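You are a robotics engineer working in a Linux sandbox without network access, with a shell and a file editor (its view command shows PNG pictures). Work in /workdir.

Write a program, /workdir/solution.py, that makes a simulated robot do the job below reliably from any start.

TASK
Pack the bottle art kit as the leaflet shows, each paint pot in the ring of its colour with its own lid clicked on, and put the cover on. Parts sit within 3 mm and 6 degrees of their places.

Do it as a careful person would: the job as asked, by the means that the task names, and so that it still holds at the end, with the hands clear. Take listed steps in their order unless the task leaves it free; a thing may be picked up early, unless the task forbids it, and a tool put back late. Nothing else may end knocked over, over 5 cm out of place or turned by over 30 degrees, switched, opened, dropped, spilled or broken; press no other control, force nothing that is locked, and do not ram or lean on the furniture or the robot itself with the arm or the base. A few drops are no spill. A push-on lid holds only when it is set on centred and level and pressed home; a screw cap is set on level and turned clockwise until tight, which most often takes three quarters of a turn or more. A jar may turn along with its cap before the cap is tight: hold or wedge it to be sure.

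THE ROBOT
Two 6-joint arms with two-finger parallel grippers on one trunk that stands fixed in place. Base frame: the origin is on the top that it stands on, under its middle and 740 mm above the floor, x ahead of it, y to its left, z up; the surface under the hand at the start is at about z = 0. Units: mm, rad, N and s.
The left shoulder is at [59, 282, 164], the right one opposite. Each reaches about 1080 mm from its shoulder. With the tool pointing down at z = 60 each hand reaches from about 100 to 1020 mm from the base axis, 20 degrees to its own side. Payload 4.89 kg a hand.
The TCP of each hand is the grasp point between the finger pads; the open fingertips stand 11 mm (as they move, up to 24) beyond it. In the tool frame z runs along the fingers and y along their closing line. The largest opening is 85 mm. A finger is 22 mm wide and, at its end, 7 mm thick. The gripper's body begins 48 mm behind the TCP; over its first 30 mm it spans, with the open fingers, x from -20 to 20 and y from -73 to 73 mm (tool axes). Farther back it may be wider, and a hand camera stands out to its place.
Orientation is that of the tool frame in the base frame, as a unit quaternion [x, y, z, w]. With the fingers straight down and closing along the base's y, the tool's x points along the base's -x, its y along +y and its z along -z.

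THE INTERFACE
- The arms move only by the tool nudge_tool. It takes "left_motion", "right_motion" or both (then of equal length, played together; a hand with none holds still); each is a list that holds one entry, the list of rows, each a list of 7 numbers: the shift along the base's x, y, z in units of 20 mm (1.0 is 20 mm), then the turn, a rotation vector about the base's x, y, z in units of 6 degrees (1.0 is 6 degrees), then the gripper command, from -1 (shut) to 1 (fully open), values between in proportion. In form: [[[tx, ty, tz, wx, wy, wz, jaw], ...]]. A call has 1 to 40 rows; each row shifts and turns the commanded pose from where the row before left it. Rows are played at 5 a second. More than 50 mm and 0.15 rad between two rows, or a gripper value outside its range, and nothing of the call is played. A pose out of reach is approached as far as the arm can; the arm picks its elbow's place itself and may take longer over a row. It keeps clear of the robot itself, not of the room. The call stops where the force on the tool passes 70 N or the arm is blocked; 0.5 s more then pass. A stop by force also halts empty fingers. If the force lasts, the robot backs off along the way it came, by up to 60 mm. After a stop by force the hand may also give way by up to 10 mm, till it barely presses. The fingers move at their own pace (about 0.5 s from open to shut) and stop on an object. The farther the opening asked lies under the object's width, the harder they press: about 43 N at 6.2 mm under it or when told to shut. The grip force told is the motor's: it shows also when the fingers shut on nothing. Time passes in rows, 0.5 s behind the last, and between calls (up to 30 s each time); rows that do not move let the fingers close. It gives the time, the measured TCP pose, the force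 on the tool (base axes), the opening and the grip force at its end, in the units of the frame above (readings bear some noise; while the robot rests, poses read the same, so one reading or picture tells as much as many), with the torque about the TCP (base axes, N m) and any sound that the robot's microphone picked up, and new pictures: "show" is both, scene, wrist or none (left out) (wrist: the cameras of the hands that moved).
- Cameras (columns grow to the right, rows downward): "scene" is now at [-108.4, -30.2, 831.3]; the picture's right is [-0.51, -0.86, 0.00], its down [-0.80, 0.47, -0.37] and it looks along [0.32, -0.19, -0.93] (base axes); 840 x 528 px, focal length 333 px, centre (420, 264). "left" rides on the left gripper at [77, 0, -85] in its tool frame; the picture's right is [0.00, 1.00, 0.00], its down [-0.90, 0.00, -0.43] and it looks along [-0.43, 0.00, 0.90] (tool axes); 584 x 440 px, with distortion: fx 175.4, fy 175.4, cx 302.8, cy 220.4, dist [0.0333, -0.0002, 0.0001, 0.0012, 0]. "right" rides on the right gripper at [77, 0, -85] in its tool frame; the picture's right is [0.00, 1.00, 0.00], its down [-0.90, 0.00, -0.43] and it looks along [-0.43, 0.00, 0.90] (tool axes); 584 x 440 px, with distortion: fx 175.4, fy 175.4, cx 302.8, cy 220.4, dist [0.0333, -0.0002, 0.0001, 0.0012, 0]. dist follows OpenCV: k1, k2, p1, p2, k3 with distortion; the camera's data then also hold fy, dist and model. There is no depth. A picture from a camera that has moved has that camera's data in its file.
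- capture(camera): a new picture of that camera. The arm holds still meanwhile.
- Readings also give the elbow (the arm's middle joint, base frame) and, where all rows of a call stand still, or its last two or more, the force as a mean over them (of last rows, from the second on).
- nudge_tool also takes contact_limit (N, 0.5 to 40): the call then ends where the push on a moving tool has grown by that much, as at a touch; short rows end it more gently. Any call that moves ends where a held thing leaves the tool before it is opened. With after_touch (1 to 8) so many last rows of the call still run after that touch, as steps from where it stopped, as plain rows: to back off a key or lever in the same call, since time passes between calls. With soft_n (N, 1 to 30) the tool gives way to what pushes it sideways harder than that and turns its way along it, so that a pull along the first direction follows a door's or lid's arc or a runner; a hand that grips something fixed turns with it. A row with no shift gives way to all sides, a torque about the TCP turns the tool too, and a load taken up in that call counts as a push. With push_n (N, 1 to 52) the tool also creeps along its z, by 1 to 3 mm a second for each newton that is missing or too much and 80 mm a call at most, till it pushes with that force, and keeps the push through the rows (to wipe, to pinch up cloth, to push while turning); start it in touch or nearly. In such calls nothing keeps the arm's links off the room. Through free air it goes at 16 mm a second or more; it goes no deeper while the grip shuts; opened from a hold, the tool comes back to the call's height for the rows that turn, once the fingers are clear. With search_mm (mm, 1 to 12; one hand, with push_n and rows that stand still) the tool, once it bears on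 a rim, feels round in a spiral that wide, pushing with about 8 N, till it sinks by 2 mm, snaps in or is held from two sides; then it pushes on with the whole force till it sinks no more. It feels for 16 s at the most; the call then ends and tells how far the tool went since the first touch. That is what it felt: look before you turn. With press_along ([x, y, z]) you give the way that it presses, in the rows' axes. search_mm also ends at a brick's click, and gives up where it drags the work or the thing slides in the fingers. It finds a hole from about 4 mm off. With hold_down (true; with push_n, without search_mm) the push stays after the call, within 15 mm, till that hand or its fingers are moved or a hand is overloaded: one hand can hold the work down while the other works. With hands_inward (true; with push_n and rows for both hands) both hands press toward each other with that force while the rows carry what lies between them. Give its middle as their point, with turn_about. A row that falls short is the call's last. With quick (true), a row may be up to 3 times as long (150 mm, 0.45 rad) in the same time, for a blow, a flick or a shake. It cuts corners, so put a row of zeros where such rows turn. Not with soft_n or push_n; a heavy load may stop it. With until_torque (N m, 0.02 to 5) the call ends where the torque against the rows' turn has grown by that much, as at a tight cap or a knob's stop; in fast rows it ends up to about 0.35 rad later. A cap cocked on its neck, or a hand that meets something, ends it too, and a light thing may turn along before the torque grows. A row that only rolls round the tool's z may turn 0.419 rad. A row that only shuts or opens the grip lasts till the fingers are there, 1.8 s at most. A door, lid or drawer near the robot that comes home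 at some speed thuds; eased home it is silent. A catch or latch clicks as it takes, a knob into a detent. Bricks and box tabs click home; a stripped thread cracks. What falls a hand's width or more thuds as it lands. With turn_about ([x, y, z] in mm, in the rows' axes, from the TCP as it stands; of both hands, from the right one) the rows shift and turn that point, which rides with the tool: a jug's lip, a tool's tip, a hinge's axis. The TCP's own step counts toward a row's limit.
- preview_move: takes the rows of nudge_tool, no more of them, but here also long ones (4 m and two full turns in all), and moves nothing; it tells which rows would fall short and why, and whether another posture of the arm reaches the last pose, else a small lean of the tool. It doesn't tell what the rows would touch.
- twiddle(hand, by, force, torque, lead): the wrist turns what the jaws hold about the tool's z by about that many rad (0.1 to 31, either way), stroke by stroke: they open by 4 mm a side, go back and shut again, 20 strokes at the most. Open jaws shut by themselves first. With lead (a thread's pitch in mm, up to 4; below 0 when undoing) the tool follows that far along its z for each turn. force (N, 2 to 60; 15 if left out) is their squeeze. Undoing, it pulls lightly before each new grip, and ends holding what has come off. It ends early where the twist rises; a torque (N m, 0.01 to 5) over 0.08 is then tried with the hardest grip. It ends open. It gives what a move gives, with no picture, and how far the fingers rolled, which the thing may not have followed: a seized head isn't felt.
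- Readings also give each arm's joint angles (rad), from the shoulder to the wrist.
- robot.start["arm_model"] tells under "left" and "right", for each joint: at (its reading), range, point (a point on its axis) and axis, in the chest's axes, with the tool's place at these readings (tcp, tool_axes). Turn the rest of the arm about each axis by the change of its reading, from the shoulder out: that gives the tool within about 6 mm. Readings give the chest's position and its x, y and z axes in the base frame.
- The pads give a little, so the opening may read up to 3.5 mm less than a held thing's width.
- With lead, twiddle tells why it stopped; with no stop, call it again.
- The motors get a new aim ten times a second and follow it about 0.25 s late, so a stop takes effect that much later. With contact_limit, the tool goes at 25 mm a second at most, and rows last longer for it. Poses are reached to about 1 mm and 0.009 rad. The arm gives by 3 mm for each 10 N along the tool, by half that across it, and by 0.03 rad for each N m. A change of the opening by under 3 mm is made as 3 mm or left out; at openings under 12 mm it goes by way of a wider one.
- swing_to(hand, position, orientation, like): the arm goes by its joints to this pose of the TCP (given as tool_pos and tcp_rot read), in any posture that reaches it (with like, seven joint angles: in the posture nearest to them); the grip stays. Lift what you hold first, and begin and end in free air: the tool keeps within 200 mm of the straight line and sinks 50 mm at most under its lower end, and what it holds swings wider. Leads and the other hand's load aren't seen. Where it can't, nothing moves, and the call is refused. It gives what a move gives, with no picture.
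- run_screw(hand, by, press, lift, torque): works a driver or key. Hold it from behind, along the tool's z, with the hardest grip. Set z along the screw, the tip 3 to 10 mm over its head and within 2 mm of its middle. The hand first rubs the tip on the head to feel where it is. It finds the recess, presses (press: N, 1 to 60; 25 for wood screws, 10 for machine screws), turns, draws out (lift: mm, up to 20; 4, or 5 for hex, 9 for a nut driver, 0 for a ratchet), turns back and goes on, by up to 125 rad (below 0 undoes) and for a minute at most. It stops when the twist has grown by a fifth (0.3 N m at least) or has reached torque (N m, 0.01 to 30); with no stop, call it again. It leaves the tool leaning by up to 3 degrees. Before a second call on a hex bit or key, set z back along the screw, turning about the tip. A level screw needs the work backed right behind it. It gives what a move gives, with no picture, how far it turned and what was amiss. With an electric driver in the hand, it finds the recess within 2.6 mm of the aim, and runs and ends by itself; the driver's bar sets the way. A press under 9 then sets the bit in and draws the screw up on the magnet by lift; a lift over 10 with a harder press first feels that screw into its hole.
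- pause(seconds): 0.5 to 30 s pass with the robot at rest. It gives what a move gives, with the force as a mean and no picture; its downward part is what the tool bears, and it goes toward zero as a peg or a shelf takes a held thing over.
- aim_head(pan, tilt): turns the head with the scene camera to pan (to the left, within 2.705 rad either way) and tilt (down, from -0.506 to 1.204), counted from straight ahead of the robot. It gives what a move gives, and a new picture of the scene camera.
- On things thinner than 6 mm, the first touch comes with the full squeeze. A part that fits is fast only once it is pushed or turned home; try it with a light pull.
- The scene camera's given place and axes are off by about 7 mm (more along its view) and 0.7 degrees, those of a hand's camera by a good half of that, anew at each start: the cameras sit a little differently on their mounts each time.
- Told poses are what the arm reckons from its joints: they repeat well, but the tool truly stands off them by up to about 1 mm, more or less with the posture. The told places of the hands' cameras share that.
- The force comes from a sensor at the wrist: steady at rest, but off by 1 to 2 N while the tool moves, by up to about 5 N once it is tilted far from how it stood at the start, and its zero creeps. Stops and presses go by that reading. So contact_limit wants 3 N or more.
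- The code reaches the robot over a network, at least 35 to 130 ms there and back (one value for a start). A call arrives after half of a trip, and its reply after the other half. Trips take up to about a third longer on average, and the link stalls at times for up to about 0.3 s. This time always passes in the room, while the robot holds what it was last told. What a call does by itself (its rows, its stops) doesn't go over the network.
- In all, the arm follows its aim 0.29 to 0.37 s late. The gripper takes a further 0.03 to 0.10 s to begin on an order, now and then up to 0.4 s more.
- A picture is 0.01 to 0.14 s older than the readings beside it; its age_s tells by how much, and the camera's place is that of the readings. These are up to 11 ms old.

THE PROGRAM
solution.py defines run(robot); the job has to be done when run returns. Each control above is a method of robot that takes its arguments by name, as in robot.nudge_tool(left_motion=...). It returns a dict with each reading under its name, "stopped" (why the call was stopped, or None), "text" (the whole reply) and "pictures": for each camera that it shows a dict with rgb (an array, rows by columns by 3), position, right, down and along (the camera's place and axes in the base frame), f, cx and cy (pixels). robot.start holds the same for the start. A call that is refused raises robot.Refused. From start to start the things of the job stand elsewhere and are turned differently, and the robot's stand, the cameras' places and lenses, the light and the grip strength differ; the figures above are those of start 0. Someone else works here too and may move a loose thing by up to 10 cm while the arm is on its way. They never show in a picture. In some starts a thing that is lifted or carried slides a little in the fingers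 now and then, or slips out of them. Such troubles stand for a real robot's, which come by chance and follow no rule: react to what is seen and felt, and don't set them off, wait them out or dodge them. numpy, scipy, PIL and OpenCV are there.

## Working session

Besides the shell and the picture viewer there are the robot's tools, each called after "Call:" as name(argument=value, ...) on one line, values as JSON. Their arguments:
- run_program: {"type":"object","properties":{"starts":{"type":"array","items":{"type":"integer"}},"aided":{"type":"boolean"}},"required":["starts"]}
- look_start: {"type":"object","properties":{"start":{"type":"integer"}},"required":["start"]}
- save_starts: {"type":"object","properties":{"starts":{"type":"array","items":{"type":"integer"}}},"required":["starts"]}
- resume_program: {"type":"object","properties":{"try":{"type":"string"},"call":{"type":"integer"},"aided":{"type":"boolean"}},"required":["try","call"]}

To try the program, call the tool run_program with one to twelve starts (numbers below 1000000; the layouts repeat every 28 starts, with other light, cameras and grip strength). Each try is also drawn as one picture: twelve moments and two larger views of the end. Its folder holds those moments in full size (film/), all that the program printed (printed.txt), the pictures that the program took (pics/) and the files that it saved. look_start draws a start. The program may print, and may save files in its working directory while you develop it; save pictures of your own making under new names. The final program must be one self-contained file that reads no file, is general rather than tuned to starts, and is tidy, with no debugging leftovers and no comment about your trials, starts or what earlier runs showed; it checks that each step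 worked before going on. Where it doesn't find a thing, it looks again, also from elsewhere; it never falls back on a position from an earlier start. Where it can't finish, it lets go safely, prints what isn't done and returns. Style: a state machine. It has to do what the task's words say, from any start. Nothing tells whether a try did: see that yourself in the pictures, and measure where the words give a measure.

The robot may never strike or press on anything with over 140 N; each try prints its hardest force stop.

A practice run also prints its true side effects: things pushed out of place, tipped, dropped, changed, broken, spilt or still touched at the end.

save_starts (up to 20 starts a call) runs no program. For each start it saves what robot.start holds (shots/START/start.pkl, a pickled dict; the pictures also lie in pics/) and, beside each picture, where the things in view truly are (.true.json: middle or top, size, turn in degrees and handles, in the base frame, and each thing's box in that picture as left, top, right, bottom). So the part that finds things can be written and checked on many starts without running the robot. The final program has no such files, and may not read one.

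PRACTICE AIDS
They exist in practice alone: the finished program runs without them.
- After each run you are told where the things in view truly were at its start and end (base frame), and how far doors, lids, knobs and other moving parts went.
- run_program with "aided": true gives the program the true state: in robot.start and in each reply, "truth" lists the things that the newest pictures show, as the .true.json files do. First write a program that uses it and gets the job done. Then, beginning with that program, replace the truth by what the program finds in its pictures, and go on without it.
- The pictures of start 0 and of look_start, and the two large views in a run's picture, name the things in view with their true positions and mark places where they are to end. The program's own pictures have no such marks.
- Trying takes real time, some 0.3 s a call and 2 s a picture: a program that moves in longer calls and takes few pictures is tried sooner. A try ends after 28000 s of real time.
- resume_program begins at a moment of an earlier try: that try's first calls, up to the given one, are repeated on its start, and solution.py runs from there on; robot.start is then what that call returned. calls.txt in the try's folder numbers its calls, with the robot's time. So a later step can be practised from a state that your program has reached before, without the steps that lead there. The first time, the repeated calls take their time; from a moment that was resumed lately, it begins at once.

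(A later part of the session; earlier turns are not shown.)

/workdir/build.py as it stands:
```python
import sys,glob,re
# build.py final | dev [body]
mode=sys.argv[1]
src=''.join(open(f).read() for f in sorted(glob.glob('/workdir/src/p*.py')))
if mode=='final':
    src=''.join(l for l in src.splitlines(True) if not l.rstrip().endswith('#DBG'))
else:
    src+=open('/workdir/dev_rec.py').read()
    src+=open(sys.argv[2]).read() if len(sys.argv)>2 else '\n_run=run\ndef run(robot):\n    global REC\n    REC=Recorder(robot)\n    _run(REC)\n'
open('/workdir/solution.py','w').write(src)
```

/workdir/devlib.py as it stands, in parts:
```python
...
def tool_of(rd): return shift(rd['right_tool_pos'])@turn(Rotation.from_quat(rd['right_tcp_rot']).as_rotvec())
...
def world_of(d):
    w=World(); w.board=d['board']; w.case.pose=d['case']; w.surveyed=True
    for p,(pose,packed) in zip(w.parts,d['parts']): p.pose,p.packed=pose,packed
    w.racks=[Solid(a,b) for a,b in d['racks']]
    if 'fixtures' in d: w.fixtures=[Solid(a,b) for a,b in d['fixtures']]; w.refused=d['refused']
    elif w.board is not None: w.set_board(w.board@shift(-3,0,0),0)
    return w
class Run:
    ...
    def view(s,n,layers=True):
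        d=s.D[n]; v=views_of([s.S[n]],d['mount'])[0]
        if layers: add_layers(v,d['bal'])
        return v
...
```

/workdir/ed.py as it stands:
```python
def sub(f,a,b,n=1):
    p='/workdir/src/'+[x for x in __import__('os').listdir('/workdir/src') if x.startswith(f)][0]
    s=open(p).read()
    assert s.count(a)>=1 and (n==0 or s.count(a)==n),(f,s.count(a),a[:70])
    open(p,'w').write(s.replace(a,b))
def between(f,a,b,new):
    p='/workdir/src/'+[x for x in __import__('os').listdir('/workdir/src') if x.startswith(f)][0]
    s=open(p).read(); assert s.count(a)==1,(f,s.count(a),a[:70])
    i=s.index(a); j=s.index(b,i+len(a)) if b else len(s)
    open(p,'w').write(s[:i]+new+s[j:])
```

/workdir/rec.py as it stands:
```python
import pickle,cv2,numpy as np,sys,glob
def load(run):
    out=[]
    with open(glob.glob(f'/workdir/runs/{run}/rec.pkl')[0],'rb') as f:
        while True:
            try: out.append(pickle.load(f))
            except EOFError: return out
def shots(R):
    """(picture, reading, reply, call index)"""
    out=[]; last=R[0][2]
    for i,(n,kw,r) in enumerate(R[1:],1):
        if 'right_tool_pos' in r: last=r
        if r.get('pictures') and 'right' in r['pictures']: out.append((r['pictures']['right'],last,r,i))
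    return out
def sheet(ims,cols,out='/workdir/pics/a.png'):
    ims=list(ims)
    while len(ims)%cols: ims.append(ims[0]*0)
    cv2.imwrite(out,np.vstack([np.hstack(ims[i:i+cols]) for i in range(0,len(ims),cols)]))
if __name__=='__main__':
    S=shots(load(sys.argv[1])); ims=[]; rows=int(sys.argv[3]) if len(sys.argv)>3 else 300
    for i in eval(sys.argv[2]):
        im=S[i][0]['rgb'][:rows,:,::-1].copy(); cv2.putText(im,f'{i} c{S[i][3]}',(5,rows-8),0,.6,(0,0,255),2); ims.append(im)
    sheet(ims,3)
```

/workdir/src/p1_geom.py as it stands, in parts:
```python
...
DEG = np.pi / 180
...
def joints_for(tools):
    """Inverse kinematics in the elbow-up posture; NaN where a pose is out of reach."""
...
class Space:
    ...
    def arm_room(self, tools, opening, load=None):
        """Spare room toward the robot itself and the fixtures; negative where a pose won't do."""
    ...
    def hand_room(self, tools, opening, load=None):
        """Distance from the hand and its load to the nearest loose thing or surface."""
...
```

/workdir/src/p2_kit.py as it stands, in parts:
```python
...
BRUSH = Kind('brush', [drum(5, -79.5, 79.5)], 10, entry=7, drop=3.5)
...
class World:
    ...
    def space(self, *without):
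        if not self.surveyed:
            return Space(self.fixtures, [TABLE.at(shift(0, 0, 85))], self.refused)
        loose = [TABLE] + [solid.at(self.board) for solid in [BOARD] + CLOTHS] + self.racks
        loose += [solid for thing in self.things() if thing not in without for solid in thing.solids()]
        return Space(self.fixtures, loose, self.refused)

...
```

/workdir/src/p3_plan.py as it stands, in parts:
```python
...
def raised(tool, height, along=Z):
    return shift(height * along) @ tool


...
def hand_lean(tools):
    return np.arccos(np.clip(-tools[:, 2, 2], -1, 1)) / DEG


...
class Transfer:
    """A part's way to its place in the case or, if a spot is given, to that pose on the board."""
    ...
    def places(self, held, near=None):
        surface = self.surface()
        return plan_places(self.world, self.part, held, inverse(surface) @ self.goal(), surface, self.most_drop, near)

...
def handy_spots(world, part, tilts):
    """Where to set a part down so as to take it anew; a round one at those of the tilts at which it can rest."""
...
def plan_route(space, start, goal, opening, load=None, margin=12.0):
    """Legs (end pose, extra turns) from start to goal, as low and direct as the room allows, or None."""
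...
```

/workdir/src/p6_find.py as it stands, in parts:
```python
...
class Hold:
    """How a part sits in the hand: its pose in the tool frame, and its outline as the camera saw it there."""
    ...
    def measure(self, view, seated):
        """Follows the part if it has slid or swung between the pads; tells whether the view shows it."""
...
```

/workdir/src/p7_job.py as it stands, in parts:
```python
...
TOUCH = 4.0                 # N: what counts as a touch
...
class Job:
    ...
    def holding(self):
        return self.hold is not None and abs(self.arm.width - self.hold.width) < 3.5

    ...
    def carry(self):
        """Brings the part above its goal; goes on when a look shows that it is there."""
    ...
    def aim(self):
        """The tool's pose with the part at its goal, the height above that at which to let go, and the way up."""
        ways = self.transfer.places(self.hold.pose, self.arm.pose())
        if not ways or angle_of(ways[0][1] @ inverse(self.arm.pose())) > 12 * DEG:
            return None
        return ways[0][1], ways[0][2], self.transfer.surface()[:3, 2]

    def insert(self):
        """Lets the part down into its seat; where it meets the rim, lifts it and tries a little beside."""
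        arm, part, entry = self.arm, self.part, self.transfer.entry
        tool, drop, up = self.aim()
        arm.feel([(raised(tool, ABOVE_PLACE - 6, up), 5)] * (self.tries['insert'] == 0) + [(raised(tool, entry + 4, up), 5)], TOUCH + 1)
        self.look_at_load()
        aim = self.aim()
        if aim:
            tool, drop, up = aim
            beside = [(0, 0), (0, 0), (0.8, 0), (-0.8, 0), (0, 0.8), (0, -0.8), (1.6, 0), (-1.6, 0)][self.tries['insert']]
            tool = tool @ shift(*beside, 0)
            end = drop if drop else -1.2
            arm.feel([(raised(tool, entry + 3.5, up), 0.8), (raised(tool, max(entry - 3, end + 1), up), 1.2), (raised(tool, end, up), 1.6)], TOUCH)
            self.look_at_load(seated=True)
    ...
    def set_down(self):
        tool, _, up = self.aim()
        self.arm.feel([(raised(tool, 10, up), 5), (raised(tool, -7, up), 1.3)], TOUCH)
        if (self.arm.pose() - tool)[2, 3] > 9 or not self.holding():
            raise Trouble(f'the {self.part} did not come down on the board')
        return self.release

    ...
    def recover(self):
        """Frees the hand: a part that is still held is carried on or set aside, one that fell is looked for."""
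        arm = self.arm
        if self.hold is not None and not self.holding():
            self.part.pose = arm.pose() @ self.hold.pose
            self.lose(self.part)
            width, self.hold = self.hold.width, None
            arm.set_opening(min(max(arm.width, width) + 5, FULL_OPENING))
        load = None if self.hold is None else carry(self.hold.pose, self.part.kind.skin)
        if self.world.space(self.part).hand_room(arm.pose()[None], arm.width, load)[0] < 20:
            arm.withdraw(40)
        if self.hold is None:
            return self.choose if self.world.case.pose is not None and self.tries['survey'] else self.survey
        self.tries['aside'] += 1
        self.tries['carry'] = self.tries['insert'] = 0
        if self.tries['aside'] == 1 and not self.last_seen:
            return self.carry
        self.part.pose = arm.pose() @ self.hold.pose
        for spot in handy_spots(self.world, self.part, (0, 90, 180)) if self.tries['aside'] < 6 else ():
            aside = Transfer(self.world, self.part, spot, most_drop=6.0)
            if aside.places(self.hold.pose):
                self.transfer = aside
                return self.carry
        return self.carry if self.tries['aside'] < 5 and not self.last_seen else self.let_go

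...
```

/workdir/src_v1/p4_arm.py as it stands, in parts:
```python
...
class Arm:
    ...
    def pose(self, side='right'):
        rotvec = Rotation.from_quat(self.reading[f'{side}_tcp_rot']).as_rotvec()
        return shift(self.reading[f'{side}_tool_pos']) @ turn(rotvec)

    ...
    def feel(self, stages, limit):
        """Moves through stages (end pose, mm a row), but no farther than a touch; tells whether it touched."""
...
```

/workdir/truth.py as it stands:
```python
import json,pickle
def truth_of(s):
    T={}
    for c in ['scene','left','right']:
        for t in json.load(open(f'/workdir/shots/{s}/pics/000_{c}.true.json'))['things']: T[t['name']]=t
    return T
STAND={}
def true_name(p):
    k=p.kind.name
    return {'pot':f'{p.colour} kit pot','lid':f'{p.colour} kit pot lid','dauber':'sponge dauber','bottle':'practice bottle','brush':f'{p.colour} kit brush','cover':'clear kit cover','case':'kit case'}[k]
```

```bash
cd /workdir; cat endcheck.py; python3 endcheck.py 030; grep -n -B8 -A22 "orange brush has shifted" runs/030_start124/log.txt | cut -c1-200
```

```text
from devlib import *
import sys,glob,os
for run in sorted(os.path.basename(r) for r in glob.glob(f'runs/{sys.argv[1]}*')):
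    R=load(run); T={}
    for _,_,r in R:
        for t in r.get('truth') or []: T[t['name']]=t
    d=dumps(run)[-1]; w=world_of(d)
    c=T['kit case']; Rm=swing(Z,w.case.pose[:3,2])@turn(c['yaw']*DEG*Z)
    case=shift(c['centre'])@Rm@shift(0,0,4)
    out=[]
    for p in w.parts:
        if p.kind is POT: continue
        t=T.get(true_name(p))
        if t is None: continue
        loc=carry(inverse(case),np.array(t['centre'],float))-carry(p.place,p.kind.middle)
        dy=(t['yaw']-c['yaw']+90)%180-90 if p.kind in (BOTTLE,BRUSH,COVER) else 0
        out.append(f"{p.colour[:2]}{p.kind.name[0]} {np.hypot(*loc[:2]):.1f}/{loc[2]:.1f}"+(f'/{dy:.0f}' if dy else ''))
    print(run,' '.join(out))
030_start120 grl 1.0/-0.2 yel 0.1/-0.1 bll 1.4/-0.0 rel 1.4/-0.1 spd 1.0/-0.1 whb 1.0/0.3 pub 1.4/-0.8 orb 1.0/-0.7 clc 1.0/0.0
030_start121 grl 0.0/-0.4 yel 1.4/-0.3 bll 0.0/-0.3 rel 1.0/-0.2 spd 0.0/-0.1 whb 1.4/0.4 pub 1.0/-0.6/-1 orb 1.0/-0.7 clc 0.0/-0.0
030_start122 grl 0.8/-0.2 yel 0.7/-0.2 bll 0.8/-0.2 rel 0.6/-0.2 spd 1.0/-0.0 whb 0.9/0.5/1 pub 1.1/-0.8 orb 0.9/-0.7 clc 0.0/-0.0
030_start123 grl 1.8/-0.3 yel 1.4/-0.0 bll 1.2/0.3 rel 1.3/0.3 spd 1.2/-0.6 whb 1.2/-0.2 pub 1.7/-0.4 orb 0.7/-0.4 clc 1.4/0.1
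030_start124 grl 1.0/-0.4 yel 1.0/-0.4 bll 1.0/-0.4 rel 1.0/-0.3 spd 0.0/-0.1 whb 1.4/0.5 pub 1.0/-0.6 orb 1.4/-0.6 clc 1.0/-0.0
030_start125 grl 1.0/-0.2 yel 1.0/-0.1 bll 1.0/-0.0 rel 1.0/-0.1 spd 1.0/-0.0 whb 1.0/0.4 pub 1.4/-0.8 orb 1.0/-0.8 clc 0.1/-0.0
030_start126 grl 0.3/-0.4 yel 0.6/-0.2 bll 0.2/-0.9 rel 0.6/-0.1 spd 1.0/0.0 whb 0.9/-0.6 pub 0.9/-1.4 orb 1.8/-1.4 clc 0.1/-0.8
030_start127 grl 1.0/-0.3 yel 1.4/-0.2 bll 1.4/-0.1 rel 1.4/-0.1 spd 1.0/-0.1 whb 0.0/0.3 pub 1.0/-0.7 orb 1.0/-0.7 clc 1.0/-0.0
331-  check 312 True 0.93 123.52 [-0.4, 0.25, -0.41, -0.0, 0.49, 0.23] [0.47, -0.41, 0.55] T[203, -182, 40] y-90 t9 T[263, -178, 26] y-90 t0
332-CHOOSE purple brush 312 501 [0.47, -0.41, 0.55]
333-CHOOSE orange brush 312 501 [265.13, -16.64, 0.13]
334-  plan orange brush cost 4.14 lean [14.99] open 28 spot None
335-  look 314 True 0.91 129.4 [0.32, -0.24, 0.04] [221.9, -447.93, 24.23] T[222, -447, 24] y-90 t9
336-  hold 0.96 97.52 [-0.1, 0.07, -0.21, -0.0, -0.12, 0.43]
337-  grip 317 9.9 [-0.4, -0.51, -0.22] [-0.2, -0.5, 1.4]
338-  held 0.19 45.74 | loose 0.82 [3.27, -0.02, -1.93, -0.01, -29.08, -0.04] SLID
339:SETBACK 320 the orange brush has shifted between the fingers
340-SETBACK 321 no way is free for the orange brush
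341-SETBACK 321 no way is free for the orange brush
342-SETBACK 321 no way is free for the orange brush
343-  call 322 [229.2, -177.9, 65.4] F [0.0, 0.0, 0.1] w 9.9 stopped in row 27 (right hand): the force on the tool changed by as much as was asked; the []
344-LOST orange brush
345-found orange brush 1.18 0.8 [227.97, -184.3, 40.5] tilt 89.89 True T[228, -184, 40] y-90 t63
346-CHOOSE orange brush 332 552 [1.68, -0.55, 0.52]
347-CHOOSE clear cover 332 552 [320.05, -8.68, 0.22]
348-  case 0.89 287.16 [0.04, -0.12, 0.01, -0.29, -0.09, -0.15]
349-  case 0.92 200.99 [-0.15, 0.1, 0.75, 0.23, -0.62, 0.24]
350-  audit green lid 0.76 110.93 [0.41, 0.17, -0.7, 0.14, 0.19, -0.0]
351-  audit yellow lid 0.74 119.25 [0.41, 0.67, -0.04, 0.21, 0.33, 0.0]
352-  audit blue lid 0.76 61.3 [0.33, 0.18, 1.24, 0.08, 0.12, -0.0]
353-  audit black lid 0.7 109.57 [-0.3, 0.24, -0.91, 0.1, 0.05, -0.0]
354-  audit white lid 0.97 85.13 [0.44, 0.9, -0.86, -0.06, -0.04, -0.0]
355-  audit red lid 0.69 56.37 [-0.2, 0.21, 0.19, 0.09, 0.12, 0.0]
356-  audit sponge dauber 0.91 64.25 [0.19, -0.47, -0.11, -0.09, 0.08, 0.0]
357-  audit white bottle 0.97 171.18 [-0.3, -0.35, -0.78, 0.97, 0.68, -0.08]
358-  audit purple brush 0.94 206.81 [0.03, 0.51, -0.94, -0.0, 0.21, -0.28]
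359-  audit orange brush 0.94 212.93 [0.19, 0.43, -0.26, -0.0, 0.43, -0.1]
360-CHOOSE green lid 336 568 [0.66, -0.7, 0.2]
361-CHOOSE yellow lid 336 568 [0.69, -0.04, 0.54]
```

```bash
cd /workdir && grep -n -B6 -A12 "did not close" runs/030_start124/log.txt runs/030_start127/log.txt | cut -d- -f2- | cut -c1-200; cat t36.py; cat > t43.py <<'E'
from devlib import *
r=Run('030_start124'); d=r.D[320]; w=world_of(d)
part=w.part(BRUSH,'orange')
v=r.view(320); held=d['held']
# re-measure
H=Hold(w,part,10,r.view(317),r.D[317]['held'] if r.D[317]['held'] is not None else held)
H.measure(v,False); held=H.pose
tool=tool_of(r.R[321][2]); print(tool[:3,3], r.tool(320)[:3,3])
part.pose=tool@held
sp=w.space(part); load=carry(held,part.kind.skin)
print('start room',sp.hand_room(tool[None],10,load),sp.arm_room(tool[None],10,load))
for spot in handy_spots(w,part,(0,90,180)):
    a=Transfer(w,part,spot,most_drop=6.0); pl=a.places(held)
    if pl:
        print(spot[:3,3],spot[:3,2],[(round(c,1),round(hand_lean(t[None])[0])) for c,t,_ in pl])
        for _,t,_ in pl[:6]:
            g=raised(t,40); print('  ',sp.hand_room(g[None],10,load),sp.arm_room(g[None],10,load),joints_for(g[None])/DEG,joints_for(tool[None])/DEG,plan_route(sp,tool,g,10,load,12) is not None)
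E
python3 t43.py
```

```text
221-CHOOSE black lid 210 348 [0.38, -1.93, 0.02]
222-CHOOSE white lid 210 348 [317.95, -31.83, 0.23]
223-  plan white lid cost 0.02 lean [0.0] open 49 spot None
224-  look 212 True 0.76 48.72 [-0.03, 0.07, 0.01] [438.16, 138.12, 14.5] 
225-  hold 0.17 23.46 [0.06, -0.0, 0.02, 0.0, -0.0, -0.0]
226-  grip 215 17.7 [0.37, -0.61, 0.22] [0.7, 0.0, 0.6]
runs/030_start124/log.txt:227:SETBACK 215 the fingers did not close on the white lid
228-LOST white lid
229-found white lid 0.96 0.84 [453.26, 189.49, 14.47] tilt 0.0 False 
230-CHOOSE white lid 225 365 [369.71, -31.83, 0.23]
231-  plan white lid cost 0.03 lean [0.0] open 49 spot None
232-  look 227 True 0.84 48.8 [0.14, -0.03, 0.03] [453.4, 189.46, 14.5] 
233-  hold 0.93 44.43 [0.03, -0.01, -0.03, 0.01, -0.02, 0.0]
234-  grip 230 31.3 [-0.06, -0.09, 0.22] [0.5, 0.0, 0.4]
235-  held 0.67 51.86 | loose 0.68 [-0.07, 0.02, -0.01, -0.0, -0.25, -0.0] 
236-  case 0.94 292.33 [0.11, -0.25, 0.08, -0.04, 0.16, 0.05]
237-  load 233 [265.69, -130.61, 85.73]  off [0.93, 39.4, 0.43]
238-  held 0.75 51.86 | loose 0.75 [0.03, -0.0, 0.02, 0.0, -0.01, 0.0] 
239-  case 0.91 283.46 [0.25, 0.17, 0.46, -0.14, -0.01, -0.14]
-
73-CHOOSE blue pot 84 154 [0.17, 0.09, 0.33]
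74-CHOOSE green lid 84 154 [282.34, -32.32, 0.12]
75-  plan green lid cost 0.01 lean [0.0] open 49 spot None
76-  look 86 True 0.95 51.05 [-0.09, -0.04, 0.07] [437.67, 175.91, 14.53] T[438, 176, 14] y21 t0
77-  hold 0.54 23.42 [0.05, -0.0, 0.02, 0.0, 0.01, -0.0]
78-  grip 89 17.6 [0.74, 0.3, 0.19] [0.2, 0.0, 0.3]
runs/030_start127/log.txt:79:SETBACK 89 the fingers did not close on the green lid
80-LOST green lid
81-found green lid 0.96 0.86 [466.81, 129.75, 14.57] tilt 0.0 False T[468, 130, 14] y19 t0
82-CHOOSE green lid 99 172 [258.13, -32.11, 0.12]
83-  plan green lid cost 0.25 lean [0.0] open 49 spot None
84-  look 101 True 1.0 51.14 [0.34, -0.14, 0.04] [467.15, 129.61, 14.61] T[468, 130, 14] y19 t0
85-  hold 1.0 42.08 [0.08, 0.01, 0.09, 0.0, 0.03, -0.0]
86-  grip 104 31.1 [-0.26, 0.2, 0.31] [0.2, -0.4, 0.5]
87-  held 0.97 49.73 | loose 0.97 [0.01, 0.01, -0.03, -0.0, -0.0, -0.0] 
88-  case 0.96 381.14 [0.32, 0.38, 0.08, 0.23, -0.17, 0.1]
89-  load 107 [311.77, -76.93, 86.32] T[312, -77, 86] y-42 t1 off [0.58, 39.75, 0.52]
90-  held 0.94 49.73 | loose 0.94 [-0.03, 0.05, -0.01, -0.0, 0.01, -0.0] 
91-  case 0.99 364.72 [-0.06, -0.18, 0.38, 0.01, 0.02, -0.05]
from devlib import *
r=Run('028_start60'); d=r.D[358]; w=world_of(r.D[358]); p=w.parts[d['part']]; held=r.D[361]['held']
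for n in range(356,362):
    name,kw,rep=r.R[n]
    if name!='nudge_tool': print(n,name); continue
    rows=np.array(kw['right_motion'][0]); prev=next(r.R[m][2] for m in range(n-1,0,-1) if r.R[m][0]=="nudge_tool"); T=[tool_of(prev)]
    for row in rows:
        t=turn(row[3:6]*6*DEG)@T[-1]; t[:3,3]=T[-1][:3,3]+20*row[:3]; T.append(t)
    T=np.array(T); sp=w.space(p); load=carry(held,p.kind.skin) if n>357 else None
    print(n,len(rows),'t',round(rep['clock']-prev["clock"],1),T[0][:3,3].round(),T[-1][:3,3].round(),np.round(rep['right_tool_pos']),'room',sp.hand_room(T,10,load).min().round(1),rep['text'][:150].replace('\n',' ') if 0 else '')
    if n==-1:
        for t,h in zip(T,sp.hand_room(T,10,load)): print('   ',t[:3,3].round(),round(yaw_of(t@DOWN.T)/DEG),hand_lean(t[None]).round(),h.round(1),(joints_for(t[None])[0]/DEG).round())
for n in (424,425,426,427,428,429,430,432,435):
    if n in r.S:
        print(n,[(str(q),r.truth(n,q)['centre']) for q in (w.part(POT,'black'),w.part(DAUBER,'sponge')) if r.truth(n,q)])
[ 228.6 -178.2  138.9] [ 228.5 -178.2   99.4]
start room [40.12] [75.48]
```

```bash
cd /workdir && python3 - <<'E'
from ed import *
sub('p7','''        for spot in handy_spots(self.world, self.part, (0, 90, 180)) if self.tries['aside'] < 6 else ():
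            aside = Transfer(self.world, self.part, spot, most_drop=6.0)
''','''        spots = handy_spots(self.world, self.part, (0, 90, 180)) if self.tries['aside'] < 6 else ()
        for most_drop, spot in itertools.product((6.0, 14.0), spots):
            aside = Transfer(self.world, self.part, spot, most_drop)
''')
sub('p7','''        tool, _, up = self.aim()
        self.arm.feel([(raised(tool, 10, up), 5), (raised(tool, -7, up), 1.3)], TOUCH)
        if (self.arm.pose() - tool)[2, 3] > 9 or not self.holding():''','''        tool, drop, up = self.aim()
        self.arm.feel([(raised(tool, drop + 10, up), 5), (raised(tool, -7, up), 1.3)], TOUCH)
        if (self.arm.pose() - tool)[2, 3] > drop + 8 or not self.holding():''')
E
sed -i 's/most_drop=6.0/most_drop=14.0/' t43.py; python3 t43.py | head; df -h /workdir | tail -1; du -sh runs; nproc; free -g | head -2; python3 build.py dev
```

```text
[ 228.6 -178.2  138.9] [ 228.5 -178.2   99.4]
start room [40.12] [75.48]
[304.39   6.63  13.95] [1. 0. 0.] [(np.float64(7.0), 29)]
   [30.56] [96.63] [[ 35.56  20.59 107.75 103.74  73.69  31.57]] [[ 27.84 -27.2  141.38 113.86  89.74 117.43]] True
[244.39   6.59  13.94] [1. 0. 0.] [(np.float64(7.2), 29)]
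   [30.56] [89.88] [[ 39.52  16.38 114.16 107.06  72.08  35.36]] [[ 27.84 -27.2  141.38 113.86  89.74 117.43]] True
[364.39   6.67  13.96] [1. 0. 0.] [(np.float64(7.1), 29)]
   [30.56] [76.87] [[ 32.19  25.21 100.45 100.2   75.12  28.41]] [[ 27.84 -27.2  141.38 113.86  89.74 117.43]] True
[334.36  46.65  13.94] [1. 0. 0.] [(np.float64(7.5), 29)]
   [30.56] [97.72] [[ 37.01  26.29  99.09 101.18  73.09  32.95]] [[ 27.84 -27.2  141.38 113.86  89.74 117.43]] True
/dev/vda        252G   16G   66G  20% /
15G	runs
2
               total        used        free      shared  buff/cache   available
Mem:               3           0           2           0           1           3
```

Call:
run_program(starts=[128,129,130,131,132,133,134,135], aided=true)

```text
start 128: the program ran to its end; ended at 569 s after 354 calls; force stops 0; side effects: none; picture: runs/031_start128/film.png
truly, at the start (base frame, mm): kit case middle [262.0, -78.0, 26.0], turned -90.0 degrees; blue kit pot middle [305.0, 120.0, 24.0], turned -80.0 degrees; yellow kit pot middle [187.0, 280.0, 24.0], turned -55.0 degrees; green kit pot middle [311.0, 245.0, 24.0], turned 19.0 degrees; red kit pot middle [107.0, 92.0, 15.0], turned -153.0 degrees; white kit pot middle [127.0, 196.0, 15.0], turned 159.0 degrees; black kit pot middle [241.0, 172.0, 24.0], turned -58.0 degrees; practice bottle middle [457.0, -26.0, 19.0], turned -11.0 degrees; sponge dauber middle [415.0, -184.0, 29.0], turned -35.0 degrees; orange kit brush middle [222.0, -348.0, 24.0], turned -90.0 degrees; purple kit brush middle [272.0, -348.0, 24.0], turned -90.0 degrees; clear kit cover middle [417.0, -358.0, 45.0], turned -90.0 degrees; blue kit pot lid middle [372.0, 265.0, 14.0], turned -8.0 degrees; yellow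 kit pot lid middle [471.0, 83.0, 14.0], turned 150.0 degrees; green kit pot lid middle [388.0, -1.0, 14.0], turned -99.0 degrees; red kit pot lid middle [416.0, 172.0, 14.0], turned 132.0 degrees
truly, at the end (base frame, mm): kit case middle [262.0, -77.0, 26.0], turned -90.0 degrees; blue kit pot middle [314.0, 18.0, 33.0], turned -36.0 degrees; green kit pot middle [314.0, -77.0, 33.0], turned 43.0 degrees; black kit pot middle [268.0, -77.0, 33.0], turned 139.0 degrees; practice bottle middle [283.0, -167.0, 33.0], turned -90.0 degrees; sponge dauber middle [291.0, -119.0, 38.0], turned 131.0 degrees; orange kit brush middle [229.0, -82.0, 40.0], turned -90.0 degrees; purple kit brush middle [202.0, -82.0, 40.0], turned -90.0 degrees; clear kit cover middle [262.0, -78.0, 54.0], turned -90.0 degrees; blue kit pot lid middle [314.0, 18.0, 46.0], turned 37.0 degrees; yellow kit pot lid middle [314.0, -29.0, 46.0], turned 150.0 degrees; green kit pot lid middle [314.0, -77.0, 46.0], turned 142.0 degrees; red kit pot lid middle [268.0, 18.0, 46.0], turned 87.0 degrees; white kit pot lid middle [268.0, -29.0, 46.0], turned 136.0 degrees; black kit pot lid middle [268.0, -77.0, 46.0], turned -128.0 degrees; kit project board middle [337.0, -78.0, 14.0], turned -90.0 degrees
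The kit is packed and covered.

start 129: the program ran to its end; ended at 605 s after 376 calls; force stops 0; side effects: none; picture: runs/031_start129/film.png
truly, at the start (base frame, mm): kit case middle [211.0, -107.0, 26.0], turned -90.0 degrees; blue kit pot middle [241.0, 102.0, 24.0], turned 178.0 degrees; yellow kit pot middle [-4.0, 119.0, 15.0], turned 166.0 degrees; green kit pot middle [279.0, 301.0, 24.0], turned -167.0 degrees; red kit pot middle [67.0, 166.0, 15.0], turned -24.0 degrees; white kit pot middle [112.0, 112.0, 15.0], turned -108.0 degrees; black kit pot middle [310.0, 87.0, 24.0], turned 26.0 degrees; practice bottle middle [407.0, -40.0, 19.0], turned -56.0 degrees; sponge dauber middle [324.0, -126.0, 29.0], turned -114.0 degrees; orange kit brush middle [222.0, -348.0, 24.0], turned -90.0 degrees; purple kit brush middle [272.0, -348.0, 24.0], turned -90.0 degrees; clear kit cover middle [417.0, -358.0, 45.0], turned -90.0 degrees; blue kit pot lid middle [439.0, 105.0, 14.0], turned 174.0 degrees; yellow kit pot lid middle [376.0, 78.0, 14.0], turned 13.0 degrees; green kit pot lid middle [421.0, 182.0, 14.0], turned 134.0 degrees; red kit pot lid middle [499.0, 175.0, 14.0], turned -173.0 degrees
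truly, at the end (base frame, mm): kit case middle [211.0, -107.0, 26.0], turned -90.0 degrees; blue kit pot middle [262.0, -11.0, 33.0], turned -135.0 degrees; green kit pot middle [263.0, -105.0, 33.0], turned -165.0 degrees; black kit pot middle [217.0, -106.0, 33.0], turned -124.0 degrees; practice bottle middle [233.0, -197.0, 33.0], turned -89.0 degrees; sponge dauber middle [240.0, -148.0, 38.0], turned 51.0 degrees; orange kit brush middle [177.0, -112.0, 40.0], turned -90.0 degrees; purple kit brush middle [151.0, -111.0, 40.0], turned -90.0 degrees; clear kit cover middle [211.0, -106.0, 54.0], turned -90.0 degrees; blue kit pot lid middle [262.0, -11.0, 46.0], turned -106.0 degrees; yellow kit pot lid middle [263.0, -58.0, 46.0], turned 14.0 degrees; green kit pot lid middle [263.0, -105.0, 46.0], turned 14.0 degrees; red kit pot lid middle [216.0, -11.0, 46.0], turned -146.0 degrees; white kit pot lid middle [216.0, -58.0, 46.0], turned 72.0 degrees; black kit pot lid middle [217.0, -106.0, 46.0], turned 124.0 degrees; kit project board middle [337.0, -78.0, 14.0], turned -90.0 degrees
Setback: the load has moved in the fingers.
Setback: the blue lid has shifted between the fingers.
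The kit is packed and covered.

start 130: the program ran to its end; ended at 632 s after 368 calls; force stops 0; side effects: none; picture: runs/031_start130/film.png
truly, at the start (base frame, mm): kit case middle [218.0, -169.0, 26.0], turned 180.0 degrees; blue kit pot middle [258.0, 59.0, 24.0], turned 126.0 degrees; yellow kit pot middle [135.0, 65.0, 15.0], turned 25.0 degrees; green kit pot middle [304.0, 197.0, 24.0], turned 139.0 degrees; red kit pot middle [214.0, 137.0, 24.0], turned 158.0 degrees; white kit pot middle [137.0, -10.0, 14.0], turned -86.0 degrees; black kit pot middle [333.0, 65.0, 24.0], turned 95.0 degrees; practice bottle middle [454.0, -118.0, 19.0], turned -171.0 degrees; sponge dauber middle [378.0, -258.0, 29.0], turned -135.0 degrees; orange kit brush middle [222.0, -448.0, 24.0], turned -90.0 degrees; purple kit brush middle [272.0, -448.0, 24.0], turned -90.0 degrees; clear kit cover middle [417.0, -458.0, 45.0], turned -90.0 degrees; blue kit pot lid middle [512.0, 167.0, 12.0], turned 58.0 degrees; yellow kit pot lid middle [467.0, 36.0, 14.0], turned 174.0 degrees; green kit pot lid middle [379.0, -76.0, 14.0], turned -68.0 degrees; red kit pot lid middle [457.0, -34.0, 14.0], turned 144.0 degrees
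truly, at the end (base frame, mm): kit case middle [219.0, -169.0, 26.0], turned 180.0 degrees; blue kit pot middle [314.0, -219.0, 33.0], turned 158.0 degrees; green kit pot middle [220.0, -219.0, 33.0], turned 48.0 degrees; red kit pot middle [314.0, -174.0, 33.0], turned 22.0 degrees; black kit pot middle [219.0, -173.0, 33.0], turned -128.0 degrees; practice bottle middle [128.0, -190.0, 33.0], turned 180.0 degrees; sponge dauber middle [176.0, -197.0, 38.0], turned 15.0 degrees; orange kit brush middle [215.0, -134.0, 40.0], turned 180.0 degrees; purple kit brush middle [214.0, -109.0, 40.0], turned -180.0 degrees; clear kit cover middle [218.0, -169.0, 54.0], turned -180.0 degrees; blue kit pot lid middle [314.0, -219.0, 46.0], turned -154.0 degrees; yellow kit pot lid middle [267.0, -219.0, 46.0], turned 38.0 degrees; green kit pot lid middle [220.0, -219.0, 46.0], turned 157.0 degrees; red kit pot lid middle [314.0, -174.0, 46.0], turned 39.0 degrees; white kit pot lid middle [267.0, -173.0, 46.0], turned -122.0 degrees; black kit pot lid middle [219.0, -173.0, 46.0], turned -144.0 degrees
Setback: the yellow lid has shifted between the fingers.
Setback: no way is free for the yellow lid.
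Setback: no way is free for the yellow lid.
Setback: no way is free for the yellow lid.
The kit is packed and covered.

start 131: the program ran to its end; ended at 664 s after 389 calls; force stops 0; side effects: none; picture: runs/031_start131/film.png
truly, at the start (base frame, mm): kit case middle [207.0, -123.0, 26.0], turned 177.0 degrees; blue kit pot middle [241.0, 70.0, 24.0], turned -67.0 degrees; yellow kit pot middle [217.0, 211.0, 24.0], turned 37.0 degrees; green kit pot middle [269.0, 148.0, 24.0], turned -48.0 degrees; red kit pot middle [135.0, 136.0, 14.0], turned 90.0 degrees; white kit pot middle [139.0, 201.0, 14.0], turned 90.0 degrees; black kit pot middle [309.0, 34.0, 24.0], turned -112.0 degrees; practice bottle middle [441.0, -101.0, 19.0], turned -59.0 degrees; sponge dauber middle [471.0, -171.0, 29.0], turned -176.0 degrees; orange kit brush middle [222.0, -398.0, 24.0], turned -90.0 degrees; purple kit brush middle [272.0, -398.0, 24.0], turned -90.0 degrees; clear kit cover middle [417.0, -408.0, 45.0], turned -90.0 degrees; blue kit pot lid middle [523.0, 125.0, 5.0], turned 80.0 degrees; yellow kit pot lid middle [467.0, 59.0, 14.0], turned -168.0 degrees; green kit pot lid middle [492.0, 206.0, 14.0], turned -157.0 degrees; red kit pot lid middle [400.0, 16.0, 14.0], turned -173.0 degrees
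truly, at the end (base frame, mm): kit case middle [208.0, -123.0, 26.0], turned 177.0 degrees; blue kit pot middle [300.0, -180.0, 33.0], turned -41.0 degrees; yellow kit pot middle [253.0, -176.0, 33.0], turned 78.0 degrees; green kit pot middle [206.0, -173.0, 33.0], turned -157.0 degrees; black kit pot middle [208.0, -127.0, 33.0], turned 35.0 degrees; practice bottle middle [116.0, -138.0, 33.0], turned 177.0 degrees; sponge dauber middle [164.0, -148.0, 38.0], turned -30.0 degrees; orange kit brush middle [205.0, -88.0, 40.0], turned 177.0 degrees; purple kit brush middle [206.0, -62.0, 40.0], turned 177.0 degrees; clear kit cover middle [207.0, -122.0, 54.0], turned 177.0 degrees; blue kit pot lid middle [300.0, -180.0, 46.0], turned 46.0 degrees; yellow kit pot lid middle [253.0, -176.0, 46.0], turned 99.0 degrees; green kit pot lid middle [206.0, -173.0, 46.0], turned 41.0 degrees; red kit pot lid middle [303.0, -133.0, 46.0], turned 139.0 degrees; white kit pot lid middle [256.0, -130.0, 46.0], turned -68.0 degrees; black kit pot lid middle [208.0, -127.0, 46.0], turned -155.0 degrees
Setback: the load has moved in the fingers.
Setback: the black lid has shifted between the fingers.
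The kit is packed and covered.

start 132: the program ran to its end; ended at 612 s after 367 calls; force stops 0; side effects: none; picture: runs/031_start132/film.png
truly, at the start (base frame, mm): kit case middle [204.0, -114.0, 26.0], turned 89.0 degrees; blue kit pot middle [304.0, 178.0, 24.0], turned 22.0 degrees; yellow kit pot middle [60.0, 151.0, 15.0], turned 141.0 degrees; green kit pot middle [249.0, 249.0, 24.0], turned 148.0 degrees; red kit pot middle [137.0, 83.0, 14.0], turned 89.0 degrees; white kit pot middle [219.0, 157.0, 24.0], turned 98.0 degrees; black kit pot middle [286.0, 88.0, 24.0], turned -44.0 degrees; practice bottle middle [353.0, -51.0, 19.0], turned -66.0 degrees; sponge dauber middle [376.0, -315.0, 29.0], turned -141.0 degrees; orange kit brush middle [222.0, -398.0, 24.0], turned -90.0 degrees; purple kit brush middle [272.0, -398.0, 24.0], turned -90.0 degrees; clear kit cover middle [480.0, -475.0, 45.0], turned 24.0 degrees; blue kit pot lid middle [454.0, 117.0, 14.0], turned -156.0 degrees; yellow kit pot lid middle [410.0, 227.0, 14.0], turned 17.0 degrees; green kit pot lid middle [368.0, 51.0, 14.0], turned -72.0 degrees; red kit pot lid middle [417.0, -135.0, 14.0], turned -128.0 degrees
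truly, at the end (base frame, mm): kit case middle [205.0, -113.0, 26.0], turned 90.0 degrees; blue kit pot middle [154.0, -208.0, 33.0], turned 67.0 degrees; green kit pot middle [154.0, -113.0, 33.0], turned -30.0 degrees; black kit pot middle [200.0, -113.0, 33.0], turned 104.0 degrees; practice bottle middle [185.0, -23.0, 33.0], turned 90.0 degrees; sponge dauber middle [177.0, -71.0, 38.0], turned 24.0 degrees; orange kit brush middle [239.0, -109.0, 40.0], turned 90.0 degrees; purple kit brush middle [265.0, -109.0, 40.0], turned 89.0 degrees; clear kit cover middle [205.0, -113.0, 54.0], turned 90.0 degrees; blue kit pot lid middle [154.0, -208.0, 46.0], turned -112.0 degrees; yellow kit pot lid middle [154.0, -160.0, 46.0], turned 76.0 degrees; green kit pot lid middle [154.0, -113.0, 46.0], turned 152.0 degrees; red kit pot lid middle [200.0, -208.0, 46.0], turned -159.0 degrees; white kit pot lid middle [200.0, -160.0, 46.0], turned -78.0 degrees; black kit pot lid middle [200.0, -113.0, 46.0], turned -82.0 degrees; kit project board middle [337.0, -128.0, 14.0], turned -90.0 degrees
The kit is packed and covered.

start 133: the program ran to its end; ended at 562 s after 348 calls; force stops 0; side effects: none; picture: runs/031_start133/film.png
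truly, at the start (base frame, mm): kit case middle [262.0, -78.0, 26.0], turned -90.0 degrees; blue kit pot middle [239.0, 93.0, 24.0], turned 154.0 degrees; yellow kit pot middle [49.0, 144.0, 15.0], turned 21.0 degrees; green kit pot middle [341.0, 305.0, 24.0], turned -10.0 degrees; red kit pot middle [120.0, 241.0, 15.0], turned 133.0 degrees; white kit pot middle [101.0, 61.0, 15.0], turned 27.0 degrees; black kit pot middle [281.0, 181.0, 24.0], turned -30.0 degrees; practice bottle middle [462.0, -34.0, 19.0], turned -167.0 degrees; sponge dauber middle [435.0, -142.0, 29.0], turned 171.0 degrees; orange kit brush middle [222.0, -348.0, 24.0], turned -90.0 degrees; purple kit brush middle [272.0, -348.0, 24.0], turned -90.0 degrees; clear kit cover middle [417.0, -358.0, 45.0], turned -90.0 degrees; blue kit pot lid middle [470.0, 275.0, 14.0], turned -175.0 degrees; yellow kit pot lid middle [471.0, 325.0, 14.0], turned 180.0 degrees; green kit pot lid middle [383.0, -86.0, 14.0], turned -56.0 degrees; red kit pot lid middle [392.0, 297.0, 14.0], turned 156.0 degrees
truly, at the end (base frame, mm): kit case middle [262.0, -78.0, 26.0], turned -90.0 degrees; green kit pot middle [314.0, -77.0, 33.0], turned -9.0 degrees; black kit pot middle [268.0, -76.0, 33.0], turned 166.0 degrees; practice bottle middle [283.0, -167.0, 33.0], turned -89.0 degrees; sponge dauber middle [291.0, -120.0, 38.0], turned -24.0 degrees; orange kit brush middle [228.0, -82.0, 40.0], turned -90.0 degrees; purple kit brush middle [202.0, -82.0, 40.0], turned -90.0 degrees; clear kit cover middle [262.0, -78.0, 54.0], turned -90.0 degrees; blue kit pot lid middle [314.0, 17.0, 46.0], turned -130.0 degrees; yellow kit pot lid middle [313.0, -29.0, 46.0], turned -135.0 degrees; green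 kit pot lid middle [314.0, -77.0, 46.0], turned -161.0 degrees; red kit pot lid middle [268.0, 18.0, 46.0], turned 96.0 degrees; white kit pot lid middle [267.0, -29.0, 46.0], turned -171.0 degrees; black kit pot lid middle [268.0, -76.0, 46.0], turned -54.0 degrees; kit project board middle [337.0, -78.0, 14.0], turned -90.0 degrees; art kit leaflet middle [625.0, -40.0, 133.0], turned -90.0 degrees
Setback: the fingers did not close on the black lid.
The kit is packed and covered.

start 134: the program ran to its end; ended at 631 s after 376 calls; force stops 0; side effects: none; picture: runs/031_start134/film.png
truly, at the start (base frame, mm): kit case middle [160.0, -211.0, 26.0], turned 7.0 degrees; blue kit pot middle [303.0, 203.0, 24.0], turned -118.0 degrees; yellow kit pot middle [223.0, 91.0, 24.0], turned -52.0 degrees; green kit pot middle [236.0, 195.0, 24.0], turned 114.0 degrees; red kit pot middle [37.0, 115.0, 15.0], turned 70.0 degrees; white kit pot middle [135.0, 91.0, 14.0], turned 89.0 degrees; black kit pot middle [333.0, -6.0, 24.0], turned 59.0 degrees; practice bottle middle [441.0, -175.0, 19.0], turned -126.0 degrees; sponge dauber middle [415.0, -280.0, 29.0], turned 81.0 degrees; orange kit brush middle [222.0, -448.0, 24.0], turned -90.0 degrees; purple kit brush middle [272.0, -448.0, 24.0], turned -90.0 degrees; clear kit cover middle [449.0, -533.0, 45.0], turned -27.0 degrees; blue kit pot lid middle [354.0, 189.0, 14.0], turned 4.0 degrees; yellow kit pot lid middle [488.0, 216.0, 14.0], turned 76.0 degrees; green kit pot lid middle [411.0, 132.0, 14.0], turned -30.0 degrees; red kit pot lid middle [465.0, 146.0, 14.0], turned -160.0 degrees
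truly, at the end (base frame, mm): kit case middle [171.0, -209.0, 26.0], turned 6.0 degrees; green kit pot middle [165.0, -158.0, 33.0], turned -153.0 degrees; practice bottle middle [258.0, -179.0, 33.0], turned 7.0 degrees; sponge dauber middle [210.0, -177.0, 38.0], turned -108.0 degrees; orange kit brush middle [179.0, -242.0, 40.0], turned 6.0 degrees; purple kit brush middle [182.0, -269.0, 40.0], turned 6.0 degrees; clear kit cover middle [171.0, -210.0, 54.0], turned 6.0 degrees; blue kit pot lid middle [72.0, -168.0, 46.0], turned 55.0 degrees; yellow kit pot lid middle [118.0, -164.0, 46.0], turned 128.0 degrees; green kit pot lid middle [165.0, -158.0, 46.0], turned -143.0 degrees; red kit pot lid middle [76.0, -214.0, 46.0], turned 72.0 degrees; white kit pot lid middle [123.0, -209.0, 46.0], turned 97.0 degrees; black kit pot lid middle [170.0, -203.0, 46.0], turned 130.0 degrees; kit project board middle [337.0, -178.0, 14.0], turned -90.0 degrees
The kit is packed and covered.

start 135: the program ran to its end; ended at 679 s after 391 calls; force stops 0; side effects: none; picture: runs/031_start135/film.png
truly, at the start (base frame, mm): kit case middle [167.0, -201.0, 26.0], turned -8.0 degrees; blue kit pot middle [299.0, 5.0, 24.0], turned -105.0 degrees; yellow kit pot middle [67.0, 47.0, 15.0], turned 171.0 degrees; green kit pot middle [247.0, 210.0, 24.0], turned 23.0 degrees; red kit pot middle [178.0, 34.0, 24.0], turned 9.0 degrees; white kit pot middle [60.0, 121.0, 15.0], turned -151.0 degrees; black kit pot middle [112.0, -67.0, 15.0], turned 88.0 degrees; practice bottle middle [422.0, -118.0, 19.0], turned -82.0 degrees; sponge dauber middle [411.0, -273.0, 29.0], turned -118.0 degrees; purple kit brush middle [272.0, -448.0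, 24.0], turned -90.0 degrees; clear kit cover middle [407.0, -477.0, 45.0], turned 90.0 degrees; blue kit pot lid middle [475.0, 85.0, 14.0], turned -79.0 degrees; yellow kit pot lid middle [468.0, 144.0, 14.0], turned -159.0 degrees; green kit pot lid middle [386.0, 223.0, 14.0], turned 16.0 degrees; red kit pot lid middle [377.0, 93.0, 14.0], turned -162.0 degrees; white kit pot lid middle [457.0, 217.0, 14.0], turned -76.0 degrees
truly, at the end (base frame, mm): kit case middle [167.0, -201.0, 26.0], turned -8.0 degrees; blue kit pot middle [80.0, -137.0, 27.0], turned 11.0 degrees; yellow kit pot middle [126.0, -143.0, 30.0], turned 165.0 degrees; red kit pot middle [73.0, -182.0, 26.0], turned 17.0 degrees; practice bottle middle [258.0, -192.0, 39.0], turned -8.0 degrees; sponge dauber middle [211.0, -178.0, 41.0], turned 70.0 degrees; orange kit brush middle [165.0, -235.0, 40.0], turned -8.0 degrees; purple kit brush middle [162.0, -260.0, 40.0], turned -8.0 degrees; clear kit cover middle [165.0, -200.0, 54.0], turned -8.0 degrees; blue kit pot lid middle [79.0, -137.0, 40.0], turned -42.0 degrees; yellow kit pot lid middle [125.0, -143.0, 43.0], turned -47.0 degrees; green kit pot lid middle [171.0, -149.0, 46.0], turned -113.0 degrees; red kit pot lid middle [72.0, -182.0, 39.0], turned 160.0 degrees; white kit pot lid middle [119.0, -189.0, 43.0], turned -130.0 degrees; black kit pot lid middle [165.0, -194.0, 46.0], turned 155.0 degrees; kit project board middle [337.0, -178.0, 14.0], turned -90.0 degrees
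Setback: the blue pot has shifted between the fingers.
Setback: the blue pot has shifted between the fingers.
Setback: the white pot has shifted between the fingers.
The kit is packed and covered.
```

```bash
cd /workdir; python3 endcheck.py 031; grep -n -B8 -A24 "yellow lid has shifted" runs/031_start130/log.txt | cut -c1-200
```

```text
031_start128 grl 1.4/-0.3 yel 1.0/-0.2 bll 1.0/-0.2 rel 1.0/-0.2 spd 1.0/-0.1 whb 0.0/0.4 pub 0.0/-0.7 orb 1.0/-0.7 clc 1.0/-0.0
031_start129 grl 1.4/-0.3 yel 1.4/-0.2 bll 0.9/0.0 rel 0.9/0.1 spd 1.4/-0.2 whb 1.0/0.2/1 pub 0.9/-0.7 orb 0.1/-0.7 clc 0.9/0.0
031_start130 grl 1.0/-0.2 yel 1.0/-0.1 bll 1.0/-0.0 rel 0.1/-0.1 spd 1.0/-0.0 whb 1.0/0.3 pub 0.0/-0.8 orb 1.4/-0.8 clc 1.1/-0.0
031_start131 grl 1.1/-0.3 yel 0.6/-0.1 bll 1.1/0.1 rel 0.3/0.0 spd 1.0/-0.1 whb 1.6/0.2 pub 0.8/-0.7 orb 0.8/-0.7 clc 1.5/-0.0
031_start132 grl 1.1/-0.3 yel 1.1/-0.2 bll 0.1/-0.1 rel 0.1/-0.0 spd 0.0/-0.1 whb 1.0/0.2 pub 1.0/-0.7/-1 orb 1.0/-0.7 clc 0.1/-0.0
031_start133 grl 1.0/-0.3 yel 1.0/-0.3 bll 1.0/-0.3 rel 1.4/-0.3 spd 1.0/0.0 whb 1.0/0.6/1 pub 1.0/-0.8 orb 1.0/-0.7 clc 0.0/-0.0
031_start134 grl 0.5/-0.4 yel 0.7/-0.3 bll 0.9/-0.3 rel 0.0/-0.2 spd 0.3/-0.1 whb 0.4/0.4/1 pub 0.9/-0.6 orb 0.6/-0.7 clc 1.0/0.0
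031_start135 grl 1.5/-0.7 yel 0.9/-0.3 bll 0.4/-0.0 whl 0.4/0.1 rel 0.9/-0.5 spd 1.2/-0.2 whb 0.8/-0.1 pub 1.3/-0.4 orb 1.3/-0.6 clc 1.0/0.1
102-  held 0.76 50.15 | loose 0.76 [0.12, -0.05, 0.14, 0.0, 0.05, -0.0] 
103-  case 0.99 323.77 [0.48, 0.03, -0.05, -0.38, 0.06, -0.07]
104-  load 112 [266.03, -220.33, 86.01] T[266, -220, 86] y38 t1 off [0.54, 39.74, 0.34]
105-  held 0.75 50.15 | loose 0.78 [-0.42, -0.04, 0.8, 0.01, 0.57, -0.0] 
106-  case 1.0 319.13 [-0.06, -0.16, -0.05, 0.31, -0.1, 0.05]
107-  load 114 [265.83, -220.83, 57.91] T[266, -221, 58] y39 t1 off [0.6, 11.49, 0.25]
108-  call 115 [266.1, -220.1, 67.2] F [0.0, 1.0, 1.6] w 31.2 stopped in row 12 (right hand): the force on the tool changed by as much as was asked; the []
109-  held 0.49 50.15 | loose 0.77 [12.32, -0.13, -9.36, -0.04, -21.93, -0.16] SLID
110:SETBACK 116 the yellow lid has shifted between the fingers
111-SETBACK 117 no way is free for the yellow lid
112-SETBACK 117 no way is free for the yellow lid
113-SETBACK 117 no way is free for the yellow lid
114-  call 118 [266.1, -219.9, 67.0] F [0.2, 1.1, 0.9] w 31.2 stopped in row 16 (right hand): the force on the tool changed by as much as was asked; the []
115-LOST yellow lid
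116-found yellow lid 0.7 0.69 [265.9, -220.28, 47.23] tilt 0.03 True T[266, -220, 47] y38 t0
117-CHOOSE yellow lid 130 237 [0.09, 0.81, 0.07]
118-  call 135 [266.2, -219.5, 76.1] F [0.8, 0.9, 1.2] w 0.0 stopped in row 14 (right hand): the force on the tool changed by as much as was asked; the []
119-  push 18 [-2.6, -1.1, 17.2] [1.09, 0.75, -0.95]
120-  call 137 [267.3, -219.3, 73.9] F [-3.3, -0.6, 31.2] w 0.0  ['heard: snap']
121-  push 32 [-3.3, -0.6, 31.2] [1.39, 0.95, -2.65]
122-  proud -1.95 True
123-  case 0.97 293.1 [0.21, -0.01, 0.08, 0.03, 0.01, 0.0]
124-  check 140 True 0.61 52.65 [-0.35, -0.28, -2.08, -0.06, -0.09, 0.0] [0.49, -1.27, 0.11] T[267, -220, 46] y38 t0 T[218, -169, 26] y180 t0
125-CHOOSE yellow lid 140 265 [0.49, -1.27, 0.11]
126-CHOOSE blue lid 140 265 [435.82, -33.64, 32.68]
127-  plan blue lid cost 4.14 lean [8.71] open 49 spot None
128-  look 142 True 0.95 45.79 [0.29, -0.04, 0.84] [512.12, 167.59, 12.99] T[512, 167, 12] y58 t31
129-  hold 0.74 36.47 [0.42, -0.0, 0.18, -0.0, 0.02, -0.0]
130-  grip 145 31.2 [-0.19, 0.19, 0.06] [-0.8, -0.1, 0.7]
131-  held 0.8 31.93 | loose 0.8 [-0.1, 0.01, -0.1, 0.0, -0.01, 0.0] 
132-  case 0.96 314.01 [-0.32, 0.06, -0.32, 0.07, 0.14, 0.05]
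133-  load 148 [312.05, -219.27, 86.08] T[312, -219, 85] y-155 t2 off [1.06, 39.59, 0.31]
134-  held 0.7 31.93 | loose 0.9 [-0.95, 0.01, 0.54, -0.0, -0.3, -0.01] 
```

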